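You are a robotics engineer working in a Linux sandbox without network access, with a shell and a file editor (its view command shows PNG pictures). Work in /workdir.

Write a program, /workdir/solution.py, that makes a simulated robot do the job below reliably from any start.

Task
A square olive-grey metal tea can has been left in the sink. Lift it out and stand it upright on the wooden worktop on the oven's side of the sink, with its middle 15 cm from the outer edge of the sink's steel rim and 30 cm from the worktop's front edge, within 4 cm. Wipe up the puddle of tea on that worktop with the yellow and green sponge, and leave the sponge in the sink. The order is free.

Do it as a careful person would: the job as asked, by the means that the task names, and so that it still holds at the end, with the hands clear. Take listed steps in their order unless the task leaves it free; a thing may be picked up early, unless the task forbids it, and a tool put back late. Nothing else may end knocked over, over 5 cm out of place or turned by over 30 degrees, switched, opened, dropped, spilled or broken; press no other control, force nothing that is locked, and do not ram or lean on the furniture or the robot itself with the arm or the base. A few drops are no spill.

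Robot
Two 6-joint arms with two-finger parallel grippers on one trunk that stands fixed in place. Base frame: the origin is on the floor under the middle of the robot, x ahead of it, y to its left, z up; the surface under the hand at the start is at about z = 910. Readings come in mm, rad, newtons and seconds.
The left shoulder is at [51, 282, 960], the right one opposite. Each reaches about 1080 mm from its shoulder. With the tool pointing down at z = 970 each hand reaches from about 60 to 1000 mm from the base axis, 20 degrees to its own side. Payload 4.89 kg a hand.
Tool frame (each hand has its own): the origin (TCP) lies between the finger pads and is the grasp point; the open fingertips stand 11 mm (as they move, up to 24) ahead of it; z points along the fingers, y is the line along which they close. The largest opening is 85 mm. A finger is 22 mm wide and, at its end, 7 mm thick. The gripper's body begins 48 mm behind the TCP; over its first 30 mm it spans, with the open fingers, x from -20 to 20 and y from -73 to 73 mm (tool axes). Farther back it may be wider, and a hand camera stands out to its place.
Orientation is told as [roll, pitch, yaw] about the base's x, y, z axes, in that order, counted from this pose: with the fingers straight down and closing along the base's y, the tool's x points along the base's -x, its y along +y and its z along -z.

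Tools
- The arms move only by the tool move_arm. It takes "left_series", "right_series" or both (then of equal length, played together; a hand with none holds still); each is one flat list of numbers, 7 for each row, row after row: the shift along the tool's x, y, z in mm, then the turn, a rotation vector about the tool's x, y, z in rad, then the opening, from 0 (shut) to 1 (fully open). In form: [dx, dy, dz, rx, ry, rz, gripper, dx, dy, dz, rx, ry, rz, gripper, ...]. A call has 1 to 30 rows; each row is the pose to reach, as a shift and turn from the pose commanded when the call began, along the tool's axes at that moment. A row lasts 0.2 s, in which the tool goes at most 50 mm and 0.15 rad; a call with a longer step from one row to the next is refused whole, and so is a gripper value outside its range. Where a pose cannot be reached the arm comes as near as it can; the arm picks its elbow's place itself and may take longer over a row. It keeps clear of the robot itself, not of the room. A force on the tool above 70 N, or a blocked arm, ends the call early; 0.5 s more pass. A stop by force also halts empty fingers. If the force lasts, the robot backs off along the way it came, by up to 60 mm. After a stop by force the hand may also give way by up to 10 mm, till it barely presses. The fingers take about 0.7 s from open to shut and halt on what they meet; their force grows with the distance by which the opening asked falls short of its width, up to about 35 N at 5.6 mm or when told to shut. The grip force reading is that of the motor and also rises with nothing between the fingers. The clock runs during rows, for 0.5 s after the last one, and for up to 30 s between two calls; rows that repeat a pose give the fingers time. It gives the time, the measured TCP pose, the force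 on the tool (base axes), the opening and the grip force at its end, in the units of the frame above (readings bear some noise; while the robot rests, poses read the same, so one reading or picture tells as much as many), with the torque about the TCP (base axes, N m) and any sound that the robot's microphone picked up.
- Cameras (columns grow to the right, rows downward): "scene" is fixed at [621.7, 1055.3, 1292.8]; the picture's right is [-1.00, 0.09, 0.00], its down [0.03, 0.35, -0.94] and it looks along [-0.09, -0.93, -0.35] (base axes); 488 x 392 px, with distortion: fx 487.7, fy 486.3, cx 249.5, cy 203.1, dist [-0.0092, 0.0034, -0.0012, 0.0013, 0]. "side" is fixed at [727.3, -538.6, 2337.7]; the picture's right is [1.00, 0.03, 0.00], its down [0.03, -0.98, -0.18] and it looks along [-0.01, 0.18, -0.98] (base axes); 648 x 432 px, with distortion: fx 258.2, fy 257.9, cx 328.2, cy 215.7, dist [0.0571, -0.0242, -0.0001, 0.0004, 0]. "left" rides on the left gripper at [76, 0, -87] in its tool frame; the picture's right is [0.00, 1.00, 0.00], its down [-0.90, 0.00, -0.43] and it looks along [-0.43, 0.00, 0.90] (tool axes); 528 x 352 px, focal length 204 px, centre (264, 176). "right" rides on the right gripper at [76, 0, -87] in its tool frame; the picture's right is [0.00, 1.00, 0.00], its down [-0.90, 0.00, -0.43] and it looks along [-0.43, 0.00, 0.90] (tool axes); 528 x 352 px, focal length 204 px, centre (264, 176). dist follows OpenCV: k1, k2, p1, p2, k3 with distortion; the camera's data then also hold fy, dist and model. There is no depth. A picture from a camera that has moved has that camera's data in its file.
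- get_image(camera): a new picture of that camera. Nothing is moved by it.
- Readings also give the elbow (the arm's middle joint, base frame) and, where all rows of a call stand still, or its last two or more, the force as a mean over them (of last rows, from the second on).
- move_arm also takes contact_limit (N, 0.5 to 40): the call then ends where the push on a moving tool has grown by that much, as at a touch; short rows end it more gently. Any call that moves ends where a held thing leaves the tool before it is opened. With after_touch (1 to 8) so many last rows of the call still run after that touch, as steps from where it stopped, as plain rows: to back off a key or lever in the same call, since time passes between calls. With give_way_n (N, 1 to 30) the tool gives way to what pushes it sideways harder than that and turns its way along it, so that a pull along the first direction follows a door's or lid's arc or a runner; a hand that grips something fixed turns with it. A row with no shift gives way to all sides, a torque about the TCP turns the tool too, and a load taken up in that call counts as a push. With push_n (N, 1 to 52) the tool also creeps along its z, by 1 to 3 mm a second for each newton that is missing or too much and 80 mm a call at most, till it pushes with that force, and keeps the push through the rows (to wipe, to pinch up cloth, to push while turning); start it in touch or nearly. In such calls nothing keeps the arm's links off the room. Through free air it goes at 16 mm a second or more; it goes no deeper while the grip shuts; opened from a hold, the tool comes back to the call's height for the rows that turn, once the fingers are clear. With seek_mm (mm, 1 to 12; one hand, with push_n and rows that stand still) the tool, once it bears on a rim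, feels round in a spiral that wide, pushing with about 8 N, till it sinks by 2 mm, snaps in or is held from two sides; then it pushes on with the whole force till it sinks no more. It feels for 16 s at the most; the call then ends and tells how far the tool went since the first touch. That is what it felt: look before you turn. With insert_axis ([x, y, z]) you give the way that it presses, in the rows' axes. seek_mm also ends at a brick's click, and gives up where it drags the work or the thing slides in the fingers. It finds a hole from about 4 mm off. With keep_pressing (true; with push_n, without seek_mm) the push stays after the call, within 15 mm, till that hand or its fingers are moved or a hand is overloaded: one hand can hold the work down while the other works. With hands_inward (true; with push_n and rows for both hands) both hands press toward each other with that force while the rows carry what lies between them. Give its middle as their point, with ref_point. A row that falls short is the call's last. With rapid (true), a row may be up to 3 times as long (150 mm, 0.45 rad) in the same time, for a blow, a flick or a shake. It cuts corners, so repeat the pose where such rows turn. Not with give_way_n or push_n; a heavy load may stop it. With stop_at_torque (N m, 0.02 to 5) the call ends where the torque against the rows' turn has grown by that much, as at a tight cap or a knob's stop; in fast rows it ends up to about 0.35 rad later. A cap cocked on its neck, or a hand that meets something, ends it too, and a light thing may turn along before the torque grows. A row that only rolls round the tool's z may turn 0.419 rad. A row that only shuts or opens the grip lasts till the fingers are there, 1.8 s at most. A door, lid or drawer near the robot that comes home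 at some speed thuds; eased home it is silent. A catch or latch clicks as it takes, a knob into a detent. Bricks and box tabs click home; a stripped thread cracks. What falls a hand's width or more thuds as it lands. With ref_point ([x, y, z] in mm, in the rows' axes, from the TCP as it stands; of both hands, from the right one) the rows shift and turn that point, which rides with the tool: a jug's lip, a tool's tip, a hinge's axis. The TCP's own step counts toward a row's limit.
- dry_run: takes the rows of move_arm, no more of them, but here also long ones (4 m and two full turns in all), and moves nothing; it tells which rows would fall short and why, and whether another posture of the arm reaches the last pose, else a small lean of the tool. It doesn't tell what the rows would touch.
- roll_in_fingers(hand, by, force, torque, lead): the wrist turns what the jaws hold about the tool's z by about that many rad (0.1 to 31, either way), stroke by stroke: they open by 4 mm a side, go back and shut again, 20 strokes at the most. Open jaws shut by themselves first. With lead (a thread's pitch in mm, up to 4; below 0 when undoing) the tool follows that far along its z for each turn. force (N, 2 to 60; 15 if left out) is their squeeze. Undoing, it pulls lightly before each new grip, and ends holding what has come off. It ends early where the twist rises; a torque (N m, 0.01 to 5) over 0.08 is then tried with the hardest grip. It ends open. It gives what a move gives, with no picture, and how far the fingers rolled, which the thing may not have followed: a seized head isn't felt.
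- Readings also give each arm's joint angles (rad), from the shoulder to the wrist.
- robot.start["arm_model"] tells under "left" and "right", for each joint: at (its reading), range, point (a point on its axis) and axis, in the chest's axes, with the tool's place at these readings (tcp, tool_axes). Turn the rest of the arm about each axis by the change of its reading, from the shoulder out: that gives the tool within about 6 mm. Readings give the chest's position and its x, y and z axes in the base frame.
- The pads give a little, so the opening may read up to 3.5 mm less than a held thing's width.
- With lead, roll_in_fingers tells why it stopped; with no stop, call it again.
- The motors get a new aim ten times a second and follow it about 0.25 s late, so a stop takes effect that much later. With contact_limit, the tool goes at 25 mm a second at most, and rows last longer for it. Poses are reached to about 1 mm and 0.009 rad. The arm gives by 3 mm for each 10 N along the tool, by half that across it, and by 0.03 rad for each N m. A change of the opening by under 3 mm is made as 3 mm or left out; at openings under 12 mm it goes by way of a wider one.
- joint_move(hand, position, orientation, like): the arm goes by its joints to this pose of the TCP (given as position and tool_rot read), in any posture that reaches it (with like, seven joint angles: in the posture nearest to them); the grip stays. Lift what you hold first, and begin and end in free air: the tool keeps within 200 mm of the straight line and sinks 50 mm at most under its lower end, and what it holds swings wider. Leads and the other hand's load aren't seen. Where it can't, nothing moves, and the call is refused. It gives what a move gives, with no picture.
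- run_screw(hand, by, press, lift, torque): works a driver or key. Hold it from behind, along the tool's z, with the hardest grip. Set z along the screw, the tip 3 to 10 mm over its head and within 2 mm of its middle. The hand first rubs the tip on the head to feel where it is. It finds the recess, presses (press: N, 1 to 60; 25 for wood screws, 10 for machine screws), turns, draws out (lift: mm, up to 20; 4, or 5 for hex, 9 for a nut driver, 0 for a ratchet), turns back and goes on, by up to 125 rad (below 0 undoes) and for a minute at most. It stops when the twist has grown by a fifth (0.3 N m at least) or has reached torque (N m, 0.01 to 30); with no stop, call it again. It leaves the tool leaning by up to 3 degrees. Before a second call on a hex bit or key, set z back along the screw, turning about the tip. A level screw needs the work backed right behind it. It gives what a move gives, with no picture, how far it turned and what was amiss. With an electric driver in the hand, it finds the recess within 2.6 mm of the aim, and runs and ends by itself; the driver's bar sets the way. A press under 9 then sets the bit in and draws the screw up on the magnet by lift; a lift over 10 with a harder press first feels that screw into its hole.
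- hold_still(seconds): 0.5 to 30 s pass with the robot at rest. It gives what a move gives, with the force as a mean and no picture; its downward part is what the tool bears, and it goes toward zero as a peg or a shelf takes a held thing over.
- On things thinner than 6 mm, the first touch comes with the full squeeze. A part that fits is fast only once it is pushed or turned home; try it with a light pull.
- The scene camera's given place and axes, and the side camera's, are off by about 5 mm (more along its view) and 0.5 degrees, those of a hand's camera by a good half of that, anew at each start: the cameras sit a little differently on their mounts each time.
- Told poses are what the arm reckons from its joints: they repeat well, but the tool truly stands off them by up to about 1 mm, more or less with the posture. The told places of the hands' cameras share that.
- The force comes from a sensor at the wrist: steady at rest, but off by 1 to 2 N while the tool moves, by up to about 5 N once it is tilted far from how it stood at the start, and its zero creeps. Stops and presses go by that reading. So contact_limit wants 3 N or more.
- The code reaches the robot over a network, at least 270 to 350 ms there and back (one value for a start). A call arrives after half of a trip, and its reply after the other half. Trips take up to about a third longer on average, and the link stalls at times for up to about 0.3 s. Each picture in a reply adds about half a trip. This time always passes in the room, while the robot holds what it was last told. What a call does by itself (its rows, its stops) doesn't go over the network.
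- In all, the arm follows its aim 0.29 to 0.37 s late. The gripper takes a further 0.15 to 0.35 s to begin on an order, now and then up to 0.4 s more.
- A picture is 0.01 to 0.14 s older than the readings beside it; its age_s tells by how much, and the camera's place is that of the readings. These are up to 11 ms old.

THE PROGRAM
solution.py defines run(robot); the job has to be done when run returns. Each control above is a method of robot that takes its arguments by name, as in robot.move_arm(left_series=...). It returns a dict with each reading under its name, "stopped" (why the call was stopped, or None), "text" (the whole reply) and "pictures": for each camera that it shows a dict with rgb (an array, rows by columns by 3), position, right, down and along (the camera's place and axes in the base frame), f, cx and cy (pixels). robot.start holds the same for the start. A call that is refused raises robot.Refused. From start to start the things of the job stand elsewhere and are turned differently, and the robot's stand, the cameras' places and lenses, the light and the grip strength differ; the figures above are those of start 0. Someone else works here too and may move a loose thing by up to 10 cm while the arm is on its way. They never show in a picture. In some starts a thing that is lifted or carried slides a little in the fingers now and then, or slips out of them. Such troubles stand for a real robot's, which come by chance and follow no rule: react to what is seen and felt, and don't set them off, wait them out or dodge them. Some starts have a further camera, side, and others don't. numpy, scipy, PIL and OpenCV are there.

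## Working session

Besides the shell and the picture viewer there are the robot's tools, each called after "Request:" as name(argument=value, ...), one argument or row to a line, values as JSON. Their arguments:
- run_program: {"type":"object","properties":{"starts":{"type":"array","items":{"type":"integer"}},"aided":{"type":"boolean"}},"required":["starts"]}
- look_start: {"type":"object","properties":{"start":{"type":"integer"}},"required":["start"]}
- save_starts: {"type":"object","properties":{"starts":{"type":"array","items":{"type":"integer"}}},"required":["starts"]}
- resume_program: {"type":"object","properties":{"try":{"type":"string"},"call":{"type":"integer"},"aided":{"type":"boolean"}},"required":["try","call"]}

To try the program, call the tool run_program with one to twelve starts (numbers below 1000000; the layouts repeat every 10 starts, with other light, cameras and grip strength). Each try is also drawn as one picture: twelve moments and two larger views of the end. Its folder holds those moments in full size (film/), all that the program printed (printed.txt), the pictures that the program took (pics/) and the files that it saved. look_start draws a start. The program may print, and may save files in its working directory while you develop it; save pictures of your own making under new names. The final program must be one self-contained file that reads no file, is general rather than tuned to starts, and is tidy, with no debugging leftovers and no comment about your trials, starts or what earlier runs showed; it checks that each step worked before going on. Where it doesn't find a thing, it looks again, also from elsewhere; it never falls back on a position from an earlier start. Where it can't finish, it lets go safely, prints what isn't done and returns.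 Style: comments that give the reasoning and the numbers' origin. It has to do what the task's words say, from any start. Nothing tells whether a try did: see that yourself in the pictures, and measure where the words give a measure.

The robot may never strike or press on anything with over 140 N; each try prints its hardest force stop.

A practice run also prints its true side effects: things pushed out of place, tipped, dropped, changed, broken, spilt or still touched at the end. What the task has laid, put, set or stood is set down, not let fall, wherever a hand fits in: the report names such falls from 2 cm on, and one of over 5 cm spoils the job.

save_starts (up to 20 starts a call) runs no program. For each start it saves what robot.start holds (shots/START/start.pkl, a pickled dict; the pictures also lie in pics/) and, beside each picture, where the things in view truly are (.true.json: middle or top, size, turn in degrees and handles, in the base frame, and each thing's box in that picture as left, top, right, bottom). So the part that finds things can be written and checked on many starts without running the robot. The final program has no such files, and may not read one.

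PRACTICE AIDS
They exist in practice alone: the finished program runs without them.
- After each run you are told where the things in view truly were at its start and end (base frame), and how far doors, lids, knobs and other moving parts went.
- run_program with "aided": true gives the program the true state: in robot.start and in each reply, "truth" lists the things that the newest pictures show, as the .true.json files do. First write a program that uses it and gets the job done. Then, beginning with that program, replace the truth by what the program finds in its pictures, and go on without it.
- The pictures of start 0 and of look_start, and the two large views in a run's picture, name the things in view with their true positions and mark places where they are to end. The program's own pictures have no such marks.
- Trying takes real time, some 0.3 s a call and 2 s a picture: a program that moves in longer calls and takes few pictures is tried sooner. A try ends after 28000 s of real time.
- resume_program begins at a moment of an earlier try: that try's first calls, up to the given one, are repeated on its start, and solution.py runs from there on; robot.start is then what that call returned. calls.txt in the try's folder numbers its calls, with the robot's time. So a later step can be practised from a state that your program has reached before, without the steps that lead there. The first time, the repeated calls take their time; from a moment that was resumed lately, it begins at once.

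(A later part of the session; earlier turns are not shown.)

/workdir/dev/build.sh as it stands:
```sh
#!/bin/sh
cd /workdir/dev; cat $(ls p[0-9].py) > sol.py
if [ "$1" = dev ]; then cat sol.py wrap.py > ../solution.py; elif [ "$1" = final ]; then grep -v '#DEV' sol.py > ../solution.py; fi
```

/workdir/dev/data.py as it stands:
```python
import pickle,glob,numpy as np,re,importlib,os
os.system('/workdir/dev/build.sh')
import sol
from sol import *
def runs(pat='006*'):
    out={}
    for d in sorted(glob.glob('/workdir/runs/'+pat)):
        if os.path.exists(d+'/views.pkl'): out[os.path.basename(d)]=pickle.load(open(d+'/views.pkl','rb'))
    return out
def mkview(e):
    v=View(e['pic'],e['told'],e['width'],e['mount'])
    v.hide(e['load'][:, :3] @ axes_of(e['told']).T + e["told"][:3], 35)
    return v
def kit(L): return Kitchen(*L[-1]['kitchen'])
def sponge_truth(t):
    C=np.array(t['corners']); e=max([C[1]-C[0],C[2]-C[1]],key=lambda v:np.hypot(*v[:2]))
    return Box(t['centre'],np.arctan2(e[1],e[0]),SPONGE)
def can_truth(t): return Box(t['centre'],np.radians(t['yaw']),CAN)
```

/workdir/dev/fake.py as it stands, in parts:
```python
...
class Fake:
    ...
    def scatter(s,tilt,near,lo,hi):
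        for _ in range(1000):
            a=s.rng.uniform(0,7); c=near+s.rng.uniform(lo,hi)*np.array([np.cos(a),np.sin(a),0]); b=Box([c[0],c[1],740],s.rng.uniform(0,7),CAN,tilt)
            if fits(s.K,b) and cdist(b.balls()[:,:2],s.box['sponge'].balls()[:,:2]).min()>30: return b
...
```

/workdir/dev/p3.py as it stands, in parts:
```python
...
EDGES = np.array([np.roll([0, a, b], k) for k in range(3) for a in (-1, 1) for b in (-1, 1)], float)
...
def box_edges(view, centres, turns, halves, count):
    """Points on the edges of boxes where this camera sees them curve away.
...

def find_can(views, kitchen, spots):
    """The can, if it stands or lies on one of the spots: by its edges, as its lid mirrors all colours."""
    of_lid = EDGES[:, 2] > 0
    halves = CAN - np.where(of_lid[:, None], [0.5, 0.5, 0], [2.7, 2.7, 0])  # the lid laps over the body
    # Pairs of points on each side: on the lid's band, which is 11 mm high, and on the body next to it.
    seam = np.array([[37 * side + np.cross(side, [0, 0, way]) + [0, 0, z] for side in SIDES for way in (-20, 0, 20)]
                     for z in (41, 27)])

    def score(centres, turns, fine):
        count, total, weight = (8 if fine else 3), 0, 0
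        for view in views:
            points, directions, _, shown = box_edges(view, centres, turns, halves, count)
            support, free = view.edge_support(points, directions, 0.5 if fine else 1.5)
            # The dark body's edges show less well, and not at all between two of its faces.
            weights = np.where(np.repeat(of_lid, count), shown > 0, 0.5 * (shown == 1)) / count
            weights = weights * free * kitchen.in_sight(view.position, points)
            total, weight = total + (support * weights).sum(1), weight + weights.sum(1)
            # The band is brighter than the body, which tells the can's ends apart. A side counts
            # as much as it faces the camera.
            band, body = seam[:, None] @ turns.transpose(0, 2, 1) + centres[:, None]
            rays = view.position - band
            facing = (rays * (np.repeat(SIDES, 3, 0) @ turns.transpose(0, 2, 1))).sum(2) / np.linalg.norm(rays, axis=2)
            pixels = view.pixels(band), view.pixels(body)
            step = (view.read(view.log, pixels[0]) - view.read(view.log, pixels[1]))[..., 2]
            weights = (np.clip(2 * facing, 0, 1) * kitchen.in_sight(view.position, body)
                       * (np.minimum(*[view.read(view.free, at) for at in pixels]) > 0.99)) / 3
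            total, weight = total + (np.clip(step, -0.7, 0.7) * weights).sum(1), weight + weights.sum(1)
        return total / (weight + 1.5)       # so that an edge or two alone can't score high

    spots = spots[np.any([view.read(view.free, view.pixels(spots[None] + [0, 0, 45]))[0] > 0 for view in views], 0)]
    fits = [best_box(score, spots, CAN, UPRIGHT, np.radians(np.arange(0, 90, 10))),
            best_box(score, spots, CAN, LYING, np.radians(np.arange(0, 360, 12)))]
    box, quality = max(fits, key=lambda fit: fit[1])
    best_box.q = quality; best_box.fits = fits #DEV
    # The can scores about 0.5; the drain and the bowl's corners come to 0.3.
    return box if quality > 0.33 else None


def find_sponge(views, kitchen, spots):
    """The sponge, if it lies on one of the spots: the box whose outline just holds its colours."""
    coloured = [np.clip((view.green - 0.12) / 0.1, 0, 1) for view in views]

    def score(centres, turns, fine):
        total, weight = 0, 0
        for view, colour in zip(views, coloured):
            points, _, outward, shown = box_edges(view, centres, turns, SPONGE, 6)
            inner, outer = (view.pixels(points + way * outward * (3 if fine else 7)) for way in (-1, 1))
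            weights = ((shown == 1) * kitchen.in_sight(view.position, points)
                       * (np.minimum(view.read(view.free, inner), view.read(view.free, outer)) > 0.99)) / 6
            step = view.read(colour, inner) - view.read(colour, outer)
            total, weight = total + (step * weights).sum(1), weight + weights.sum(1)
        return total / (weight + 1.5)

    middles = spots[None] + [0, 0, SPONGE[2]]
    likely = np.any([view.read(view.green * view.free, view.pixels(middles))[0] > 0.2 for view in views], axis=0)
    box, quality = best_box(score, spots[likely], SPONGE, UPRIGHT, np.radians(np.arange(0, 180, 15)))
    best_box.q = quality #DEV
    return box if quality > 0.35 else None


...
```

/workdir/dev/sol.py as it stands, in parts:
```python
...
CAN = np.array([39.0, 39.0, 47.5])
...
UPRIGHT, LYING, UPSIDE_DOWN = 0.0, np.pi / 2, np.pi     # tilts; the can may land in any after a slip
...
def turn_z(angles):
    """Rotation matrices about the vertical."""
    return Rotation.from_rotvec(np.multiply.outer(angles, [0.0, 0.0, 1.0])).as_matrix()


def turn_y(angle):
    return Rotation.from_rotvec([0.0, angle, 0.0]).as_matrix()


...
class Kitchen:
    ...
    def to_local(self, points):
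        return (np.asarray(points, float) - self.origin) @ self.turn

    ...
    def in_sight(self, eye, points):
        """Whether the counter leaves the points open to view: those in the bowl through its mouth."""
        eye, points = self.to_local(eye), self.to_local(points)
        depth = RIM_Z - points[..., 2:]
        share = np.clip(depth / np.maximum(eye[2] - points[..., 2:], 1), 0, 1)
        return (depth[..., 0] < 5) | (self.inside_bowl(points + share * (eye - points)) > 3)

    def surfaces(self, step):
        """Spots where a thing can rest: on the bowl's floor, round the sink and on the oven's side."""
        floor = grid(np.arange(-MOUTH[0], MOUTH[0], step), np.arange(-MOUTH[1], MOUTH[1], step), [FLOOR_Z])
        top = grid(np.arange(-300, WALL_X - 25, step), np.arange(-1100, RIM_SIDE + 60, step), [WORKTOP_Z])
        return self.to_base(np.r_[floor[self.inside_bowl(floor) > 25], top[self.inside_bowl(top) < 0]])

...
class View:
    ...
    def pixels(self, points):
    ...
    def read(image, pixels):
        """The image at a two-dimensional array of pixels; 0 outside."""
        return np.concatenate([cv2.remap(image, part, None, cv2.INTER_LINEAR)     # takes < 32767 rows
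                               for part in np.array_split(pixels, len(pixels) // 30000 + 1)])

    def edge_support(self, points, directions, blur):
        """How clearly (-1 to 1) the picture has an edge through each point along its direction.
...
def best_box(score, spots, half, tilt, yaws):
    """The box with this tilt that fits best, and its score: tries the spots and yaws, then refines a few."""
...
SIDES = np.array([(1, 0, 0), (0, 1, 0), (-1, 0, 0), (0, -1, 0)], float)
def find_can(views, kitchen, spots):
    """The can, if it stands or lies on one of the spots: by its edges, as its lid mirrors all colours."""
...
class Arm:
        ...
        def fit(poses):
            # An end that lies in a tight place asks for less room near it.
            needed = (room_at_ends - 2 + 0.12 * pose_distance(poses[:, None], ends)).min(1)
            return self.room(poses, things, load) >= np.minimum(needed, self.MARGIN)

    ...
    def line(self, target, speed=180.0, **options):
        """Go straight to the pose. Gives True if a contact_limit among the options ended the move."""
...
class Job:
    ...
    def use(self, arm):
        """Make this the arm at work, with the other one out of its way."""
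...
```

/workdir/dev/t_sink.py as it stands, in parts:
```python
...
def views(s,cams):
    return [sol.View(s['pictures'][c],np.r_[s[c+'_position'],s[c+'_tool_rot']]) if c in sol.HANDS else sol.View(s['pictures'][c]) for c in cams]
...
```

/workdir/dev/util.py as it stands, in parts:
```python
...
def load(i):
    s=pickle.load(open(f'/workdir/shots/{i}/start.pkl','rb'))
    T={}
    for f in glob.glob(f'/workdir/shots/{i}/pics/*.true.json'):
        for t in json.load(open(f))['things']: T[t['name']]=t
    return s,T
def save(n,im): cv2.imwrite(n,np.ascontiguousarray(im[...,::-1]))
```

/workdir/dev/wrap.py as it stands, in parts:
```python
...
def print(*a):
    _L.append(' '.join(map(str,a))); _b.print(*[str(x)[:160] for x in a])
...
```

View /workdir/dev/c.png

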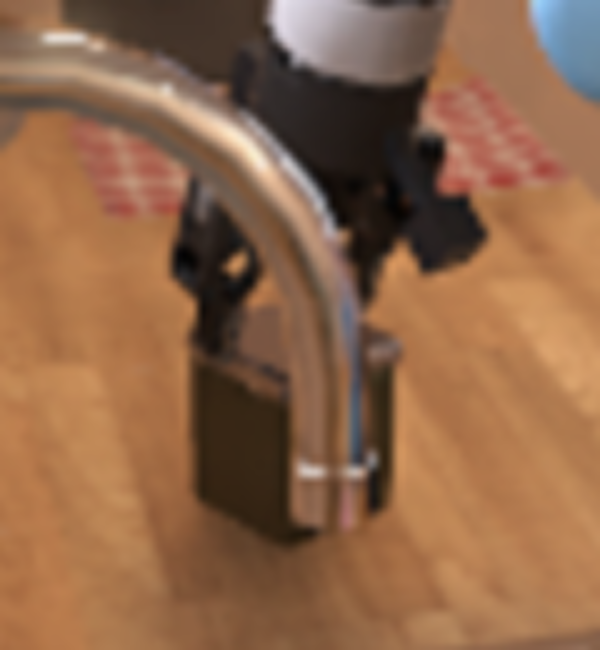

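```bash
cd /workdir/runs; grep -E "SIGHT can|Trouble|expected" 013_start86/log.txt 013_start87/log.txt 012_start6/log.txt 012_start8/log.txt | cut -c1-170 | head -60; cat ../dev/t_ly.py ../dev/util.py
```

```text
013_start86/log.txt:SIGHT can q0.52 ([844.0, 229.5, 787.5], 50, 0) view 3
013_start86/log.txt:SIGHT can q0.40 ([810.1, 336.9, 779.0], 320, 90) view 9
013_start86/log.txt:The can is 183 mm from where it was expected.
013_start86/log.txt:Trouble: neither hand can get at the can
013_start86/log.txt:SIGHT can q0.51 ([854.1, 294.7, 787.5], 50, 0) view 11
013_start86/log.txt:SIGHT can q0.51 ([851.1, 293.5, 787.5], 47, 0) view 12
013_start86/log.txt:SIGHT can q0.49 ([731.3, -69.4, 957.5], 44, 0) view 13
013_start86/log.txt:SIGHT can q0.62 ([732.4, -67.5, 957.5], 44, 0) view 17
013_start87/log.txt:SIGHT can q0.54 ([683.5, 299.7, 787.5], 17, 0) view 3
013_start87/log.txt:SIGHT can q0.46 ([657.5, 356.5, 787.5], 16, 0) view 9
013_start87/log.txt:The can is 63 mm from where it was expected.
013_start87/log.txt:SIGHT can q0.51 ([658.6, 360.3, 787.5], 17, 0) view 10
013_start87/log.txt:SIGHT can q0.48 ([629.4, -120.0, 957.5], 15, 0) view 11
013_start87/log.txt:SIGHT can q0.62 ([629.8, -121.2, 957.5], 16, 0) view 15
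012_start6/log.txt:SIGHT can q0.54 ([844.0, 230.2, 787.5], 50, 0) view 3
012_start6/log.txt:SIGHT can q0.40 ([839.3, 292.0, 787.5], 47, 0) view 9
012_start6/log.txt:The can is 62 mm from where it was expected.
012_start6/log.txt:SIGHT can q0.49 ([838.9, 291.3, 787.5], 46, 0) view 10
012_start6/log.txt:Trouble: the left hand has lost what it held
012_start6/log.txt:SIGHT can q0.28 None view 12
012_start6/log.txt:SIGHT can q0.38 ([581.6, -593.8, 949.0], 179, 90) view 16
012_start6/log.txt:SIGHT can q0.30 None view 17
012_start6/log.txt:Trouble: the can isn't where it was
012_start6/log.txt:SIGHT can q0.39 ([509.3, -731.3, 949.0], 180, 90) view 19
012_start6/log.txt:SIGHT can q0.24 None view 20
012_start6/log.txt:Trouble: the can isn't where it was
012_start6/log.txt:SIGHT can q0.38 ([468.8, -618.0, 949.0], 177, 90) view 22
012_start6/log.txt:SIGHT can q0.20 None view 23
012_start6/log.txt:Trouble: the can isn't where it was
012_start6/log.txt:SIGHT can q0.37 ([487.2, -656.6, 949.0], 1, 90) view 25
012_start6/log.txt:SIGHT can q0.43 ([541.7, -657.6, 957.5], -1, 0) view 26
012_start6/log.txt:The can is 34 mm from where it was expected.
012_start6/log.txt:SIGHT can q0.44 ([486.2, -657.8, 957.5], 0, 0) view 27
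012_start6/log.txt:The can is 56 mm from where it was expected.
012_start6/log.txt:SIGHT can q0.40 ([475.7, -696.8, 949.0], 5, 90) view 28
012_start6/log.txt:The can is 44 mm from where it was expected.
012_start6/log.txt:SIGHT can q0.43 ([515.7, -682.6, 949.0], 0, 90) view 29
012_start6/log.txt:The can is 43 mm from where it was expected.
012_start6/log.txt:Trouble: the can seems to be elsewhere at each look
012_start6/log.txt:SIGHT can q0.38 ([581.3, -593.8, 949.0], 179, 90) view 33
012_start6/log.txt:SIGHT can q0.30 None view 34
012_start6/log.txt:Trouble: the can isn't where it was
012_start6/log.txt:SIGHT can q0.39 ([510.2, -699.0, 949.0], 179, 90) view 36
012_start6/log.txt:SIGHT can q0.19 None view 37
012_start6/log.txt:Trouble: the can isn't where it was
012_start6/log.txt:SIGHT can q0.37 ([541.5, -694.3, 957.5], -1, 0) view 39
012_start6/log.txt:SIGHT can q0.44 ([492.6, -660.0, 949.0], 0, 90) view 40
012_start6/log.txt:The can is 45 mm from where it was expected.
012_start6/log.txt:SIGHT can q0.41 ([556.6, -638.7, 949.0], 267, 90) view 41
012_start6/log.txt:The can is 157 mm from where it was expected.
012_start6/log.txt:SIGHT can q0.43 ([582.2, -707.7, 949.0], 180, 90) view 42
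012_start6/log.txt:The can is 159 mm from where it was expected.
012_start6/log.txt:SIGHT can q0.27 None view 43
012_start6/log.txt:Trouble: the can isn't where it was
012_start6/log.txt:SIGHT can q0.41 ([484.0, -615.5, 949.0], 177, 90) view 45
012_start6/log.txt:SIGHT can q0.20 None view 46
012_start6/log.txt:Trouble: the can isn't where it was
012_start6/log.txt:SIGHT can q0.35 ([563.6, -623.1, 957.5], -1, 0) view 48
012_start6/log.txt:SIGHT can q0.43 ([652.9, -657.1, 949.0], 181, 90) view 49
012_start6/log.txt:The can is 75 mm from where it was expected.
from data import *
import sys
R=runs(sys.argv[1]); tiles=[]
for name,L in R.items():
    ks=[k for k,e in enumerate(L) if e['truth']['olive tea tin']['tilt']>80]
    if ks: print(name,ks[0],len(L),L[ks[0]]['truth']['olive tea tin'],L[-1]['truth']['olive tea tin'])
    for k in ks[:6]:
        e=L[k]; v=mkview(e); t=e['truth']['olive tea tin']; c=np.array(t['centre'])
        px=v.pixels(c); r=int(204*85/np.linalg.norm(c-v.position))
        im=cv2.getRectSubPix(np.ascontiguousarray(e['pic']['rgb']),(2*r,2*r),tuple(map(float,px)))
        im=cv2.resize(im,(300,300),interpolation=cv2.INTER_CUBIC); im=(255*(im/255)**.7).astype(np.uint8)
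        cv2.putText(im,f'{name[9:]}:{k}',(2,12),0,.45,(255,255,0),1); tiles.append(im)
cols=6
while len(tiles)%cols: tiles.append(0*tiles[0])
cv2.imwrite('c.png',np.vstack([np.hstack(tiles[k:k+cols]) for k in range(0,len(tiles),cols)])[...,::-1])
import pickle,sys,cv2,numpy as np,json,glob
def project(cam,P):
    P=np.asarray(P,float); d=P-np.asarray(cam['position'])
    z=d@np.asarray(cam['along']); x=d@np.asarray(cam['right'])/z; y=d@np.asarray(cam['down'])/z
    if cam.get('dist') is not None:
        k1,k2,p1,p2,k3=cam['dist']; r2=x*x+y*y; g=1+r2*(k1+r2*(k2+r2*k3))
        x,y=x*g+2*p1*x*y+p2*(r2+2*x*x), y*g+p1*(r2+2*y*y)+2*p2*x*y
    uv=np.stack([cam['cx']+cam['f']*x,cam['cy']+cam.get('fy',cam['f'])*y],-1)
    uv[z<=1]=-1e4
    return uv
def ortho(cam,x0,x1,y0,y1,z,res=1.0):
    xs=np.arange(x0,x1,res); ys=np.arange(y0,y1,res)
    X,Y=np.meshgrid(xs,ys,indexing='ij')
    uv=project(cam,np.stack([X,Y,np.full_like(X,z)],-1)).astype(np.float32)
    return cv2.remap(cam['rgb'],uv[...,0],uv[...,1],cv2.INTER_CUBIC)
def load(i):
    s=pickle.load(open(f'/workdir/shots/{i}/start.pkl','rb'))
    T={}
    for f in glob.glob(f'/workdir/shots/{i}/pics/*.true.json'):
        for t in json.load(open(f))['things']: T[t['name']]=t
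    return s,T
def save(n,im): cv2.imwrite(n,np.ascontiguousarray(im[...,::-1]))
```

```bash
cd /workdir/dev; cat > mkset.py <<'EOF'
from data import *
import sys,ast
from multiprocessing import Pool
def sets_of(name):
    out=[];k=-1
    lines=open(f'/workdir/runs/{name}/log.txt').read().splitlines()
    last=1
    for l in lines:
        m=re.match(r'SIGHT (\w+) q([\d.]+) (.*) view (\d+)',l)
        if m:
            v=int(m[4])
            if v>last: cur=list(range(last+1,v+1)); last=v
            out.append((m[1],cur,ast.literal_eval(m[3]),float(m[2])))
        m=re.match(r'TEA .* view (\d+)',l)
        if m: last=max(last,int(m[1]))
    return out
def one(name):
    L=pickle.load(open(f'/workdir/runs/{name}/views.pkl','rb')); K=kit(L); S=K.surfaces(8); res=[]; done=set()
    aided=name[:3] in('011','012')
    ss=sets_of(name)
    cans=[np.array(r[0]) for kind,_,r,q in ss if kind=='can' and r and q>0.45]
    for kind,ks,r,q in ss:
        if tuple(ks) in done or (kind=='sponge' and ks!=[4,5]) or ks[0]>24: continue
        done.add(tuple(ks))
        V=[mkview(L[k]) for k in ks]
        true=None
        if aided: here=[np.array(L[ks[-1]]['truth']['olive tea tin']['centre'])]
        else: here=cans
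        if kind=='can' and r:
            if len(r)==2: r=(*r,0)
            if (np.linalg.norm(here[0]-r[0])<12 if aided else not(name=='013_start86' and ks==[9])): true=r
        far=S[cdist(S[:,:2],np.array(here)[:,:2]).min(1)>90]
        find_can(V,K,far)
        res.append(dict(name=name,ks=ks,true=true,q=q,false=[((b.centre,np.degrees(b.yaw),np.degrees(b.tilt)),f) for b,f in best_box.fits if b]))
    return res
if __name__=='__main__':
    names=[os.path.basename(d) for p in('010*','011*','012*','013*') for d in sorted(glob.glob('/workdir/runs/'+p))]
    with Pool(2) as p: R=sum(p.map(one,names,1),[])
    pickle.dump(R,open('canset.pkl','wb')); print(len(R))
EOF
export OMP_NUM_THREADS=1 OPENBLAS_NUM_THREADS=1; time python mkset.py
```

```text
Still running in the background as job /tmp/bash_jobs.1000/94ef8590faaf (pid 5050).
```

```bash
cd /workdir/dev; cat > t_feat.py <<'EOF'
from data import *
R=pickle.load(open('canset.pkl','rb')); cache={}
body=np.array([36.3*side+np.cross(side,[0,0,w])+[0,0,z] for side in SIDES for w in(-20,0,20) for z in(-30,-5,20)]); N=np.repeat(SIDES,9,0)
def feat(V,K,c,yaw,tilt):
    T=turn_z(np.radians(yaw))@turn_y(np.radians(tilt)); P=(body@T.T+c)[None]; tot=np.zeros(4); W=0
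    for v in V:
        rays=v.position-P; f=(rays*(N@T.T)).sum(2)/np.linalg.norm(rays,axis=2); px=v.pixels(P)
        w=np.clip(2*f,0,1)*K.in_sight(v.position,P)*(v.read(v.free,px)>.99)/9
        lg=v.read(v.log,px); med=np.median(v.log.reshape(-1,3),0)
        tot+=[(v.read(v.green,px)*w).sum(),((lg.mean(2)-med.mean())*w).sum(),((lg[...,0]-lg[...,1])*w).sum(),((lg[...,1]-lg[...,2])*w).sum()]; W+=w.sum()
    return np.r_[tot/max(W,1e-6),W]
rows=[]
for r in R:
    if r['name'] not in cache: cache={r['name']:pickle.load(open(f"/workdir/runs/{r['name']}/views.pkl",'rb'))}
    L=cache[r['name']]; K=kit(L); V=[mkview(L[k]) for k in r['ks']]
    if r['true']: c,y,t=r['true']; rows.append((1,r['q'],*feat(V,K,np.array(c),y,t),*K.to_local(c),t,len(V)))
    for (c,y,t),q in r['false']: rows.append((0,q,*feat(V,K,c,y,t),*K.to_local(c),t,len(V)))
A=np.array(rows); np.save('feat.npy',A)
import matplotlib; matplotlib.use('Agg'); import matplotlib.pyplot as plt
f,ax=plt.subplots(2,3,figsize=(15,9)); ax=ax.ravel()
for k,n in enumerate(['green','bright','r-g','g-b','W']):
    for m,c in(((A[:,0]==0)&(A[:,9]<900),'orange'),((A[:,0]==0)&(A[:,9]>900),'r'),((A[:,0]==1)&(A[:,9]<900),'g'),((A[:,0]==1)&(A[:,9]>900),'b')):
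        m=m&(A[:,1]>.2); ax[k].scatter(A[m,1],A[m,2+k],s=8,c=c)
    ax[k].set_title(n)
plt.tight_layout(); plt.savefig('c.png',dpi=80)
EOF
export OMP_NUM_THREADS=1 OPENBLAS_NUM_THREADS=1; python t_feat.py
```

```text
Traceback (most recent call last):
  File "/workdir/dev/t_feat.py", line 19, in <module>
    import matplotlib; matplotlib.use('Agg'); import matplotlib.pyplot as plt
    ^^^^^^^^^^^^^^^^^
ModuleNotFoundError: No module named 'matplotlib'
```

```bash
cd /workdir/dev; cat > pl.py <<'EOF'
import numpy as np,cv2
A=np.load('feat.npy'); tiles=[]
for k,n in enumerate(['green','bright','r-g','g-b']):
    im=np.full((400,560,3),255,np.uint8); v=A[:,2+k]; lo,hi=np.percentile(v,[0.2,99.8])
    X=lambda q:int(40+(q-.2)/.5*510); Y=lambda y:int(385-(y-lo)/(hi-lo)*370)
    for q in(.2,.3,.4,.5,.6): cv2.line(im,(X(q),0),(X(q),400),(220,)*3); cv2.putText(im,str(q),(X(q),398),0,.4,0)
    for y in np.round(np.linspace(lo,hi,7),2): cv2.line(im,(40,Y(y)),(560,Y(y)),(220,)*3); cv2.putText(im,str(y),(0,Y(y)),0,.4,0)
    for r in A:
        c=[(0,160,255),(0,0,255),(0,160,0),(255,0,0)][int(r[0]*2+(r[9]>900))]
        if r[1]>.2: cv2.circle(im,(X(r[1]),Y(r[2+k])),2,c,-1)
    cv2.putText(im,n,(480,20),0,.6,0); tiles.append(im)
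cv2.imwrite('c.png',np.vstack([np.hstack(tiles[:2]),np.hstack(tiles[2:])]))
EOF
python pl.py
```

```text
(no output)
```

View /workdir/dev/c.png

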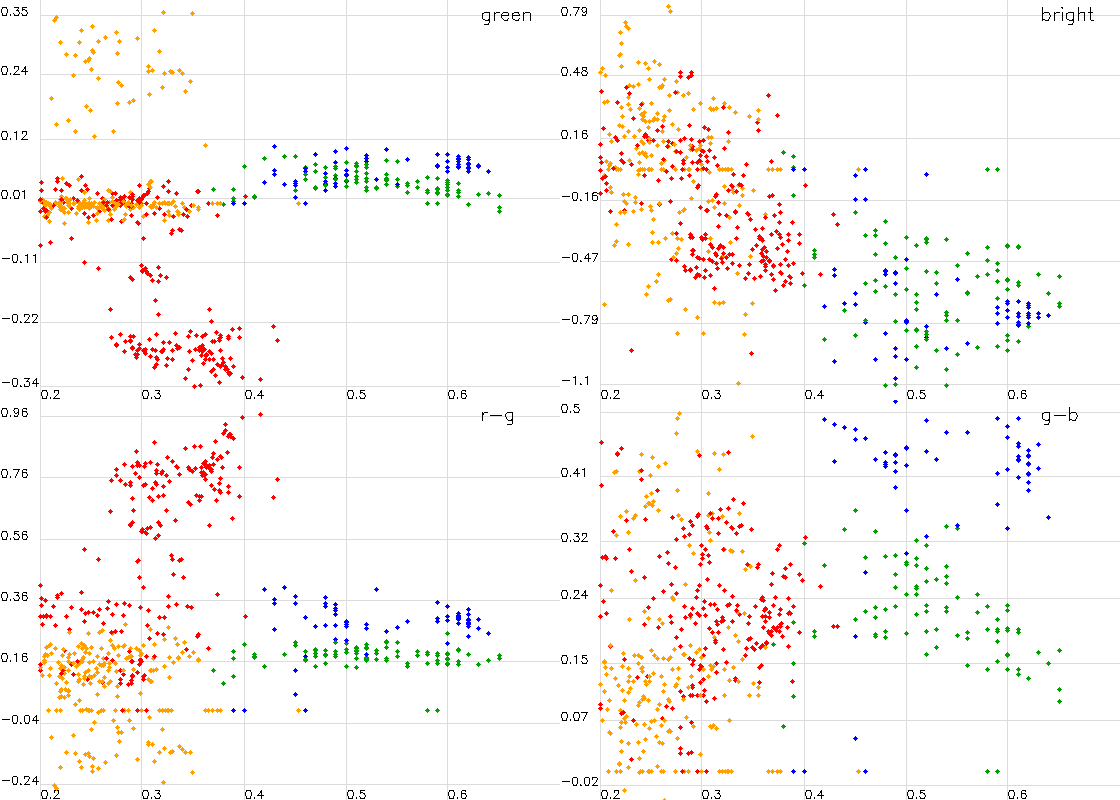

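```bash
cd /workdir/dev; python - <<'EOF'
import numpy as np,pickle
np.set_printoptions(suppress=True,precision=2,linewidth=200)
A=np.load('feat.npy'); R=pickle.load(open('canset.pkl','rb'))
names=[]
for r in R:
    names+=[(r['name'],r['ks'])]*((1 if r['true'] else 0)+len(r['false']))
print('false')
for k in np.argsort(-A[:,1]):
    a=A[k]
    if a[0]==0 and a[1]>.33 and -.06<a[2]<.14: print(names[k],a[1:])
print('true')
for k in np.argsort(A[:,1]):
    a=A[k]
    if a[0]==1 and (a[1]<.43 or a[6]<.3): print(names[k],a[1:])
EOF
```

```text
false
('012_start1', [14]) [   0.45    0.      0.      0.      0.      0.    -80.62 -174.37  787.5     0.      1.  ]
('013_start86', [13]) [  0.4    0.01  -0.08   0.31   0.33   1.3  -31.53 249.49 957.5    0.     1.  ]
('013_start90', [12]) [   0.38    0.      0.      0.      0.      0.     40.5  -173.62  787.5     0.      1.  ]
('012_start6', [21, 22]) [    0.37    -0.02     0.28     0.38     0.31     0.65  -270.01 -1081.72   957.5      0.       2.  ]
('013_start90', [13]) [   0.37    0.      0.      0.      0.      0.     41.64 -178.12  787.5     0.      1.  ]
('013_start81', [10]) [   0.37    0.      0.      0.      0.      0.    -69.62 -181.25  787.5     0.      1.  ]
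('012_start1', [13]) [   0.37    0.      0.38    0.2     0.19    0.21 -215.48 -232.48  957.5     0.      1.  ]
('012_start0', [13]) [   0.37    0.      0.      0.      0.      0.     60.76 -183.14  787.5     0.      1.  ]
('012_start2', [10, 11]) [   0.36    0.11   -0.23    0.      0.17    0.6  -101.23 -121.36  787.5     0.      2.  ]
('011_start6', [13, 14]) [  0.36  -0.01   0.26   0.17   0.12   2.8   33.75 -25.75 779.    90.     2.  ]
('011_start6', [19, 20]) [  0.36  -0.01   0.3    0.17   0.11   2.71  33.38 -26.5  779.    90.     2.  ]
('011_start4', [13, 14]) [   0.36    0.02    0.2     0.25    0.29    1.11 -227.24   43.26  949.     90.      2.  ]
('011_start4', [19, 20]) [   0.35    0.02    0.24    0.24    0.28    1.62 -228.02   -1.    949.     90.      2.  ]
('013_start89', [9]) [  0.35  -0.    -0.11   0.19   0.12   0.98  40.13  11.49 779.    90.     1.  ]
('012_start1', [15]) [    0.35    -0.      -0.94     0.34     0.34     1.1    -73.69 -1111.24   949.      90.       1.  ]
('011_start6', [16, 17]) [  0.35  -0.02   0.27   0.18   0.11   2.8   33.38 -25.38 779.    90.     2.  ]
('012_start1', [15]) [   0.34   -0.02   -0.22    0.34    0.29    1.58 -116.34 -778.38  957.5     0.      1.  ]
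('012_start0', [12]) [   0.34   -0.01    0.03    0.2     0.17    0.02 -127.49 -302.23  957.5     0.      1.  ]
('010_start77', [10]) [   0.34   -0.01   -0.85    0.22    0.22    0.44   -8.25 -109.25  779.     90.      1.  ]
('013_start88', [4, 5]) [   0.34   -0.02   -0.03    0.43    0.37    1.   -255.   -884.01  957.5     0.      2.  ]
('013_start86', [12]) [  0.34   0.    -0.13   0.19   0.16   0.95  30.25   1.63 779.    90.     1.  ]
('012_start8', [4, 5]) [   0.34   -0.05   -0.08    0.49    0.34    1.   -260.37 -891.25  957.5     0.      2.  ]
('011_start8', [4, 5]) [   0.34   -0.05   -0.08    0.49    0.34    1.   -260.75 -890.12  957.5     0.      2.  ]
('013_start84', [10]) [   0.34   -0.02   -1.09    0.17    0.18    0.56   -2.12 -107.75  779.     90.      1.  ]
('011_start4', [16, 17]) [   0.34   -0.02   -0.08    0.17    0.12    3.58 -123.27   92.23  779.     90.      2.  ]
('013_start80', [10]) [   0.33   -0.01   -0.53    0.22    0.22    0.44   31.38 -108.13  779.     90.      1.  ]
('012_start6', [17]) [    0.33     0.02    -0.11     0.35     0.33     0.67    49.65 -1065.97   957.5      0.       1.  ]
('011_start6', [15]) [  0.33  -0.01   0.29   0.23   0.19   1.65  39.75 -21.25 779.    90.     1.  ]
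('010_start79', [9]) [  0.33   0.    -0.12   0.16   0.14   0.97  40.89   7.01 779.    90.     1.  ]
('013_start88', [11, 12, 13, 14]) [   0.33   -0.02   -0.03    0.45    0.38    1.   -255.   -884.38  957.5     0.      4.  ]
true
('011_start0', [12, 13, 14, 15]) [  0.37   0.03  -0.5    0.13   0.18   2.62 -39.9   -7.5  787.5    0.     4.  ]
('011_start0', [18, 19]) [  0.38  -0.     0.09   0.09   0.06   1.01 -39.9  -12.1  787.5    0.     2.  ]
('013_start88', [10]) [   0.39    0.      0.      0.      0.      0.    -13.15 -420.33  957.5     0.      1.  ]
('011_start6', [19, 20]) [   0.39    0.01    0.06    0.17    0.15    0.96   57.   -115.2   787.5     0.      2.  ]
('011_start6', [16, 17]) [   0.39    0.03   -0.13    0.19    0.21    1.11   60.8  -110.8   787.5     0.      2.  ]
('011_start0', [21, 22]) [  0.39   0.     0.01   0.11   0.1    1.03 -40.2   -6.4  787.5    0.     2.  ]
('010_start78', [10]) [   0.4     0.      0.      0.      0.      0.    -17.36 -420.78  957.5     0.      1.  ]
('012_start6', [9]) [  0.4    0.07  -0.6    0.22   0.32   1.01  97.6  -60.51 787.5    0.     1.  ]
('011_start4', [13, 14]) [   0.41    0.01   -0.41    0.18    0.19    0.99  -70.05 -114.23  787.5     0.      2.  ]
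('011_start4', [16, 17]) [   0.41    0.01   -0.44    0.18    0.19    1.07  -69.64 -115.33  787.5     0.      2.  ]
('011_start4', [19, 20]) [   0.41    0.01   -0.45    0.18    0.19    1.06  -69.64 -115.33  787.5     0.      2.  ]
('013_start80', [10]) [   0.42    0.04   -0.7     0.4     0.49    0.44  -10.45 -420.38  957.5     0.      1.  ]
('010_start76', [9]) [   0.42    0.08   -0.87    0.14    0.29    1.     99.5  -119.15  787.5     0.      1.  ]
('011_start8', [19]) [   0.46    0.      0.      0.      0.      0.    -16.96 -422.66  957.5     0.      1.  ]
('011_start8', [12]) [   0.58    0.      0.      0.      0.      0.   -109.25 -101.63  787.5     0.      1.  ]
('011_start8', [15]) [   0.58    0.      0.      0.      0.      0.   -113.03  -92.12  787.5     0.      1.  ]
('010_start78', [9]) [   0.58    0.      0.      0.      0.      0.   -124.54   61.84  787.5     0.      1.  ]
('012_start8', [9]) [   0.58    0.      0.      0.      0.      0.   -127.14   63.02  787.5     0.      1.  ]
('013_start88', [9]) [   0.59    0.      0.      0.      0.      0.   -125.96   64.49  787.5     0.      1.  ]
('011_start8', [18]) [   0.59    0.      0.      0.      0.      0.   -119.13  -90.6   787.5     0.      1.  ]
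('011_start8', [9]) [   0.59    0.      0.      0.      0.      0.   -127.14   63.72  787.5     0.      1.  ]
```

```bash
cd /workdir/dev; python - <<'EOF'
s=open('p3.py').read()
old=s[s.index('def find_can'):s.index('def find_sponge')]
new='''def find_can(views, kitchen, spots):
    """The can, if it stands or lies on one of the spots: mostly by its edges, as its lid mirrors all colours."""
    of_lid = EDGES[:, 2] > 0
    halves = CAN - np.where(of_lid[:, None], [0.5, 0.5, 0], [2.7, 2.7, 0])  # the lid laps over the body
    # Points on each side in three rows: on the lid's band, which is 11 mm high, next to it and farther down.
    rows = np.array([[37 * side + np.cross(side, [0, 0, way]) + [0, 0, z] for side in SIDES for way in (-20, 0, 20)]
                     for z in (41, 27, -5)])
    # The body is darker than the picture at large, with a green of 0 to 0.1: that rules out the
    # sponge and the red towel, whose chequer has edges everywhere.
    olives = [np.clip(np.median(view.log.mean(2)) - view.log.mean(2), -0.7, 0.7)
              - np.clip(10 * np.abs(view.green - 0.05) - 1, 0, 2) for view in views]

    def score(centres, turns, fine):
        count, total, weight = (8 if fine else 3), 0, 0
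        for view, olive in zip(views, olives):
            points, directions, _, shown = box_edges(view, centres, turns, halves, count)
            support, free = view.edge_support(points, directions, 0.5 if fine else 1.5)
            # The dark body's edges show less well, and not at all between two of its faces.
            weights = np.where(np.repeat(of_lid, count), shown > 0, 0.5 * (shown == 1)) / count
            weights = weights * free * kitchen.in_sight(view.position, points)
            total, weight = total + (support * weights).sum(1), weight + weights.sum(1)
            # A side counts as much as it faces the camera. The band is brighter than the body, which
            # tells the can's ends apart.
            points = rows[:, None] @ turns.transpose(0, 2, 1) + centres[:, None]
            rays = view.position - points[0]
            facing = (rays * (np.repeat(SIDES, 3, 0) @ turns.transpose(0, 2, 1))).sum(2) / np.linalg.norm(rays, axis=2)
            pixels = view.pixels(points)
            shows = kitchen.in_sight(view.position, points) & (np.array([view.read(view.free, at) for at in pixels]) > 0.99)
            step = np.clip((view.read(view.log, pixels[0]) - view.read(view.log, pixels[1]))[..., 2], -0.7, 0.7)
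            for support, free in ((step, shows[0] & shows[1]), (view.read(olive, pixels[2]), shows[2])):
                weights = np.clip(2 * facing, 0, 1) * free / 3
                total, weight = total + (support * weights).sum(1), weight + weights.sum(1)
        return total / (weight + 1.5)       # so that an edge or two alone can't score high

    find_can.score = score #DEV
    spots = spots[np.any([view.read(view.free, view.pixels(spots[None] + [0, 0, 45]))[0] > 0 for view in views], 0)]
    fits = [best_box(score, spots, CAN, UPRIGHT, np.radians(np.arange(0, 90, 10))),
            best_box(score, spots, CAN, LYING, np.radians(np.arange(0, 360, 12)))]
    box, quality = max(fits, key=lambda fit: fit[1])
    best_box.q = quality; best_box.fits = fits #DEV
    # The can scores about 0.5; the drain and the bowl's corners come to 0.3.
    return box if quality > 0.33 else None


'''
open('p3.py','w').write(s.replace(old,new))
EOF
cat > t_feat2.py <<'EOF'
from data import *
np.set_printoptions(suppress=True,precision=2,linewidth=200)
R=pickle.load(open('canset.pkl','rb')); cache={}; rows=[]
for r in R:
    if r['name'] not in cache: cache={r['name']:pickle.load(open(f"/workdir/runs/{r['name']}/views.pkl",'rb'))}
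    L=cache[r['name']]; K=kit(L); V=[mkview(L[k]) for k in r['ks']]
    find_can(V,K,np.array([[5000.,0,0]])); sc=find_can.score
    f=lambda c,y,t: sc(np.array([c],float),(turn_z(np.radians(y))@turn_y(np.radians(t)))[None],True)[0]
    if r['true']: rows.append((1,r['q'],f(*r['true']),r['name'],r['ks'],K.to_local(r['true'][0]).round(),r['true'][2]))
    for b,q in r['false']: rows.append((0,q,f(*b),r['name'],r['ks'],K.to_local(b[0]).round(),b[2]))
pickle.dump(rows,open('rows.pkl','wb'))
for r in sorted([r for r in rows if r[0]],key=lambda r:r[2])[:16]: print('T %.2f %.2f'%r[1:3],*r[3:])
for r in sorted([r for r in rows if not r[0]],key=lambda r:-r[2])[:22]: print('F %.2f %.2f'%r[1:3],*r[3:])
EOF
export OMP_NUM_THREADS=1 OPENBLAS_NUM_THREADS=1; python t_feat2.py
```

```text
T 0.39 0.32 011_start6 [19, 20] [  57. -115.  788.] 0
T 0.39 0.34 011_start6 [16, 17] [  61. -111.  788.] 0
T 0.38 0.34 011_start0 [18, 19] [-40. -12. 788.] 0
T 0.37 0.35 011_start0 [12, 13, 14, 15] [-40.  -8. 788.] 0
T 0.41 0.36 011_start4 [19, 20] [ -70. -115.  788.] 0
T 0.41 0.37 011_start4 [16, 17] [ -70. -115.  788.] 0
T 0.41 0.37 011_start4 [13, 14] [ -70. -114.  788.] 0
T 0.39 0.37 011_start0 [21, 22] [-40.  -6. 788.] 0
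T 0.45 0.39 012_start2 [13] [-220. -380.  949.] 90
T 0.39 0.39 013_start88 [10] [ -13. -420.  957.] 0
T 0.40 0.40 010_start78 [10] [ -17. -421.  958.] 0
T 0.45 0.41 012_start1 [13] [-220. -342.  949.] 90
T 0.40 0.42 012_start6 [9] [ 98. -61. 788.] 0
T 0.43 0.43 013_start90 [12] [ -16. -382.  957.] 0
T 0.46 0.43 012_start2 [14] [-220. -381.  949.] 90
T 0.43 0.43 013_start90 [13] [ -11. -421.  957.] 0
F 0.45 0.45 012_start1 [14] [ -81. -174.  788.] 0.0
F 0.35 0.40 012_start1 [15] [  -74. -1111.   949.] 90.0
F 0.34 0.38 013_start84 [10] [  -2. -108.  779.] 90.0
F 0.38 0.38 013_start90 [12] [  40. -174.  787.] 0.0
F 0.37 0.37 013_start90 [13] [  42. -178.  787.] 0.0
F 0.34 0.37 010_start77 [10] [  -8. -109.  779.] 90.0
F 0.37 0.37 013_start81 [10] [ -70. -181.  788.] 0.0
F 0.37 0.37 012_start0 [13] [  61. -183.  788.] 0.0
F 0.30 0.35 010_start74 [10] [   7. -109.  779.] 90.0
F 0.34 0.34 012_start0 [12] [-127. -302.  958.] 0.0
F 0.36 0.34 012_start2 [10, 11] [-101. -121.  788.] 0.0
F 0.37 0.34 012_start6 [21, 22] [ -270. -1082.   958.] 0.0
F 0.33 0.33 013_start91 [10] [ -68. -180.  788.] 0.0
F 0.33 0.33 013_start91 [10] [ -74. -170.  779.] 90.0
F 0.35 0.33 013_start89 [9] [ 40.  11. 779.] 90.0
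F 0.33 0.33 012_start2 [15] [148.   5. 779.] 90.0
F 0.32 0.32 012_start2 [15] [128. -36. 788.] 0.0
F 0.37 0.32 012_start1 [13] [-215. -232.  958.] 0.0
F 0.32 0.32 011_start1 [12] [ -73. -137.  787.] 0.0
F 0.32 0.32 013_start88 [11, 12, 13, 14] [239. 124. 949.] 90.0
F 0.32 0.32 012_start2 [16] [-100.   -3.  779.] 90.0
F 0.32 0.32 012_start1 [14] [ -77. -162.  779.] 90.0
```

```bash
cd /workdir/dev; cat > t_true.py <<'EOF'
from data import *
from multiprocessing import Pool
R=[r for r in pickle.load(open('canset.pkl','rb')) if (r['true'] and (r['name'][:3]!='011' or r['q']>.42)) or (r['name']=='013_start86' and r['ks']==[9]) or (r['name']=='012_start6' and r['ks'][0] in (11,13))]
def one(r):
    L=pickle.load(open(f"/workdir/runs/{r['name']}/views.pkl",'rb')); K=kit(L); V=[mkview(L[k]) for k in r['ks']]
    c,y,t=r['true'] or (([851,293.5,787.5],47,0) if r['name']=='013_start86' else (L[12]['truth']['olive tea tin']['centre'],0,90))
    S=K.surfaces(8); b=find_can(V,K,S[np.linalg.norm((S-c)[:,:2],axis=1)<150])
    if b is None: return (r['name'],r['ks'],best_box.q,999,0,0,0)
    tr=L[r['ks'][-1]]['truth'].get('olive tea tin')
    e=(np.linalg.norm((b.centre-tr['centre'])[:2]),np.linalg.norm((np.array(c)-tr['centre'])[:2])) if tr else (0,0)
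    return (r['name'],r['ks'],best_box.q,np.linalg.norm(b.centre-c),np.degrees(b.tilt)-t,*e)
if __name__=='__main__':
    with Pool(2) as p: out=p.map(one,R,4)
    for o in out:
        if o[3]>2.5 or o[4] or o[2]<.4: print(o[:2],np.round(o[2:],2))
    a=np.array([o[2:] for o in out]); print(len(a),np.percentile(a[:,0],[0,5,50,100]),np.median(a[:,1])); m=a[:,3]>0; print(np.median(a[m,3:],0),np.percentile(a[m,3:],90,axis=0))
EOF
export OMP_NUM_THREADS=1 OPENBLAS_NUM_THREADS=1; time python t_true.py
```

```text
('012_start2', [13]) [0.39 0.03 0.   1.28 1.3 ]
('012_start6', [11, 12]) [ 0.34 13.95  0.    7.12  0.  ]
('012_start6', [13, 14, 15, 16]) [3.10e-01 9.99e+02 0.00e+00 0.00e+00 0.00e+00]
('013_start86', [9]) [0.4  1.91 0.   0.   0.  ]
('013_start88', [10]) [0.39 0.05 0.   0.   0.  ]
158 [0.3114016  0.4286249  0.546506   0.64627322] 0.0502076040157097
[1.73364916 1.70146932] [2.89360944 2.74712422]
real	2m51.386s
user	5m36.186s
sys	0m1.387s
```

```bash
cd /workdir/dev; python - <<'EOF'
from data import *
import ast
for name,L in {**runs('013_start8?'),**runs('012*')}.items():
    K=kit(L); ls=open(f'/workdir/runs/{name}/log.txt').read().splitlines()
    g=lambda kind:[K.to_local(ast.literal_eval(re.search(r'\(\[.*\)',l)[0])[0])[:2].round().tolist() for l in ls if l.startswith('SIGHT '+kind) and 'None' not in l]
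    print(name,K.origin[:2].round(),'can',g('can')[0],'sponge',g('sponge')[0],g('sponge')[-1])
EOF
grep -h DROP ../runs/01[12]*/printed.txt; python - <<'EOF'
import pickle
L=pickle.load(open('/workdir/runs/012_start6/views.pkl','rb')); print(L[12]['truth']['olive tea tin'],L[12]['truth']['sponge'])
EOF
```

```text
013_start80 [644. 348.] can [-67.0, -45.0] sponge [-18.0, -527.0] [94.0, -119.0]
013_start81 [689. 350.] can [-56.0, 48.0] sponge [-28.0, -854.0] [-60.0, -121.0]
013_start82 [691. 352.] can [-85.0, 58.0] sponge [65.0, -620.0] [-29.0, -119.0]
013_start83 [693. 450.] can [-63.0, -163.0] sponge [-76.0, -800.0] [-60.0, 82.0]
013_start84 [692. 400.] can [-26.0, 20.0] sponge [-250.0, -763.0] [94.0, -124.0]
013_start85 [686. 401.] can [-77.0, -147.0] sponge [110.0, -554.0] [92.0, -123.0]
013_start86 [742. 350.] can [102.0, -120.0] sponge [70.0, -700.0] [-91.0, -121.0]
013_start87 [643. 302.] can [40.0, -2.0] sponge [-51.0, -852.0] [-59.0, -121.0]
013_start88 [ 742. -302.] can [-125.0, 66.0] sponge [-9.0, -747.0] [93.0, 80.0]
013_start89 [740. 300.] can [124.0, -34.0] sponge [-155.0, -725.0] [-91.0, -122.0]
012_start0 [643. 350.] can [-66.0, -47.0] sponge [-17.0, -528.0] [92.0, -120.0]
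012_start1 [693. 352.] can [-58.0, 49.0] sponge [-27.0, -856.0] [-61.0, -116.0]
012_start2 [690. 348.] can [-84.0, 61.0] sponge [69.0, -613.0] [-91.0, -120.0]
012_start4 [688. 397.] can [-22.0, 22.0] sponge [-242.0, -763.0] [122.0, -115.0]
012_start6 [742. 353.] can [103.0, -122.0] sponge [76.0, -703.0] [-92.0, -118.0]
012_start8 [ 744. -300.] can [-127.0, 63.0] sponge [-11.0, -753.0] [91.0, 80.0]
DROP at [ -19. -317. 1027.] -> [-52. -43. 798.] {'tilt': 73}
DROP at [ -40. -178. 1010.] -> [  51. -131.  780.] {'tilt': 87}
DROP at [-52. -68. 953.] -> [ 29. -82. 778.] {'tilt': 89}
DROP at [ -13. -116.  976.] -> [ -67. -113.  778.] {'tilt': 89}
DROP at [  33. -201. 1028.] -> [  63. -112.  778.] {'tilt': 89}
DROP at [ -98. -106.  877.] -> [-111. -102.  787.] {'tilt': 0}
DROP at [ -89. -132.  942.] -> [-115.  -92.  787.] {'tilt': 0}
DROP at [ -16. -339. 1026.] -> [ -45. -265.  960.] {'tilt': 0}
DROP at [ -39. -197. 1023.] -> [  69. -122.  779.] {'tilt': 89}
DROP at [ -61. -139.  987.] -> [ 55. -27. 778.] {'tilt': 89}
DROP at [ -14. -139.  998.] -> [  60. -154.  787.] {'tilt': 0}
DROP at [  19. -182. 1057.] -> [  -6. -156.  791.] {'tilt': 89}
DROP at [ -85. -145.  956.] -> [-114.  -49.  778.] {'tilt': 89}
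{'name': 'olive tea tin', 'centre': [735.0, 197.0, 791.0], 'size': [78.0, 78.0, 95.0], 'yaw': -33.0, 'tilt': 89, 'foot_top_z': [738.0, 844.0]} {'name': 'sponge', 'centre': [649.0, 233.0, 756.0], 'corners': [[601.0, 258.0, 769.0], [645.0, 180.0, 759.0], [697.0, 209.0, 767.0], [653.0, 287.0, 769.0]], 'top_z': 772.0}
```

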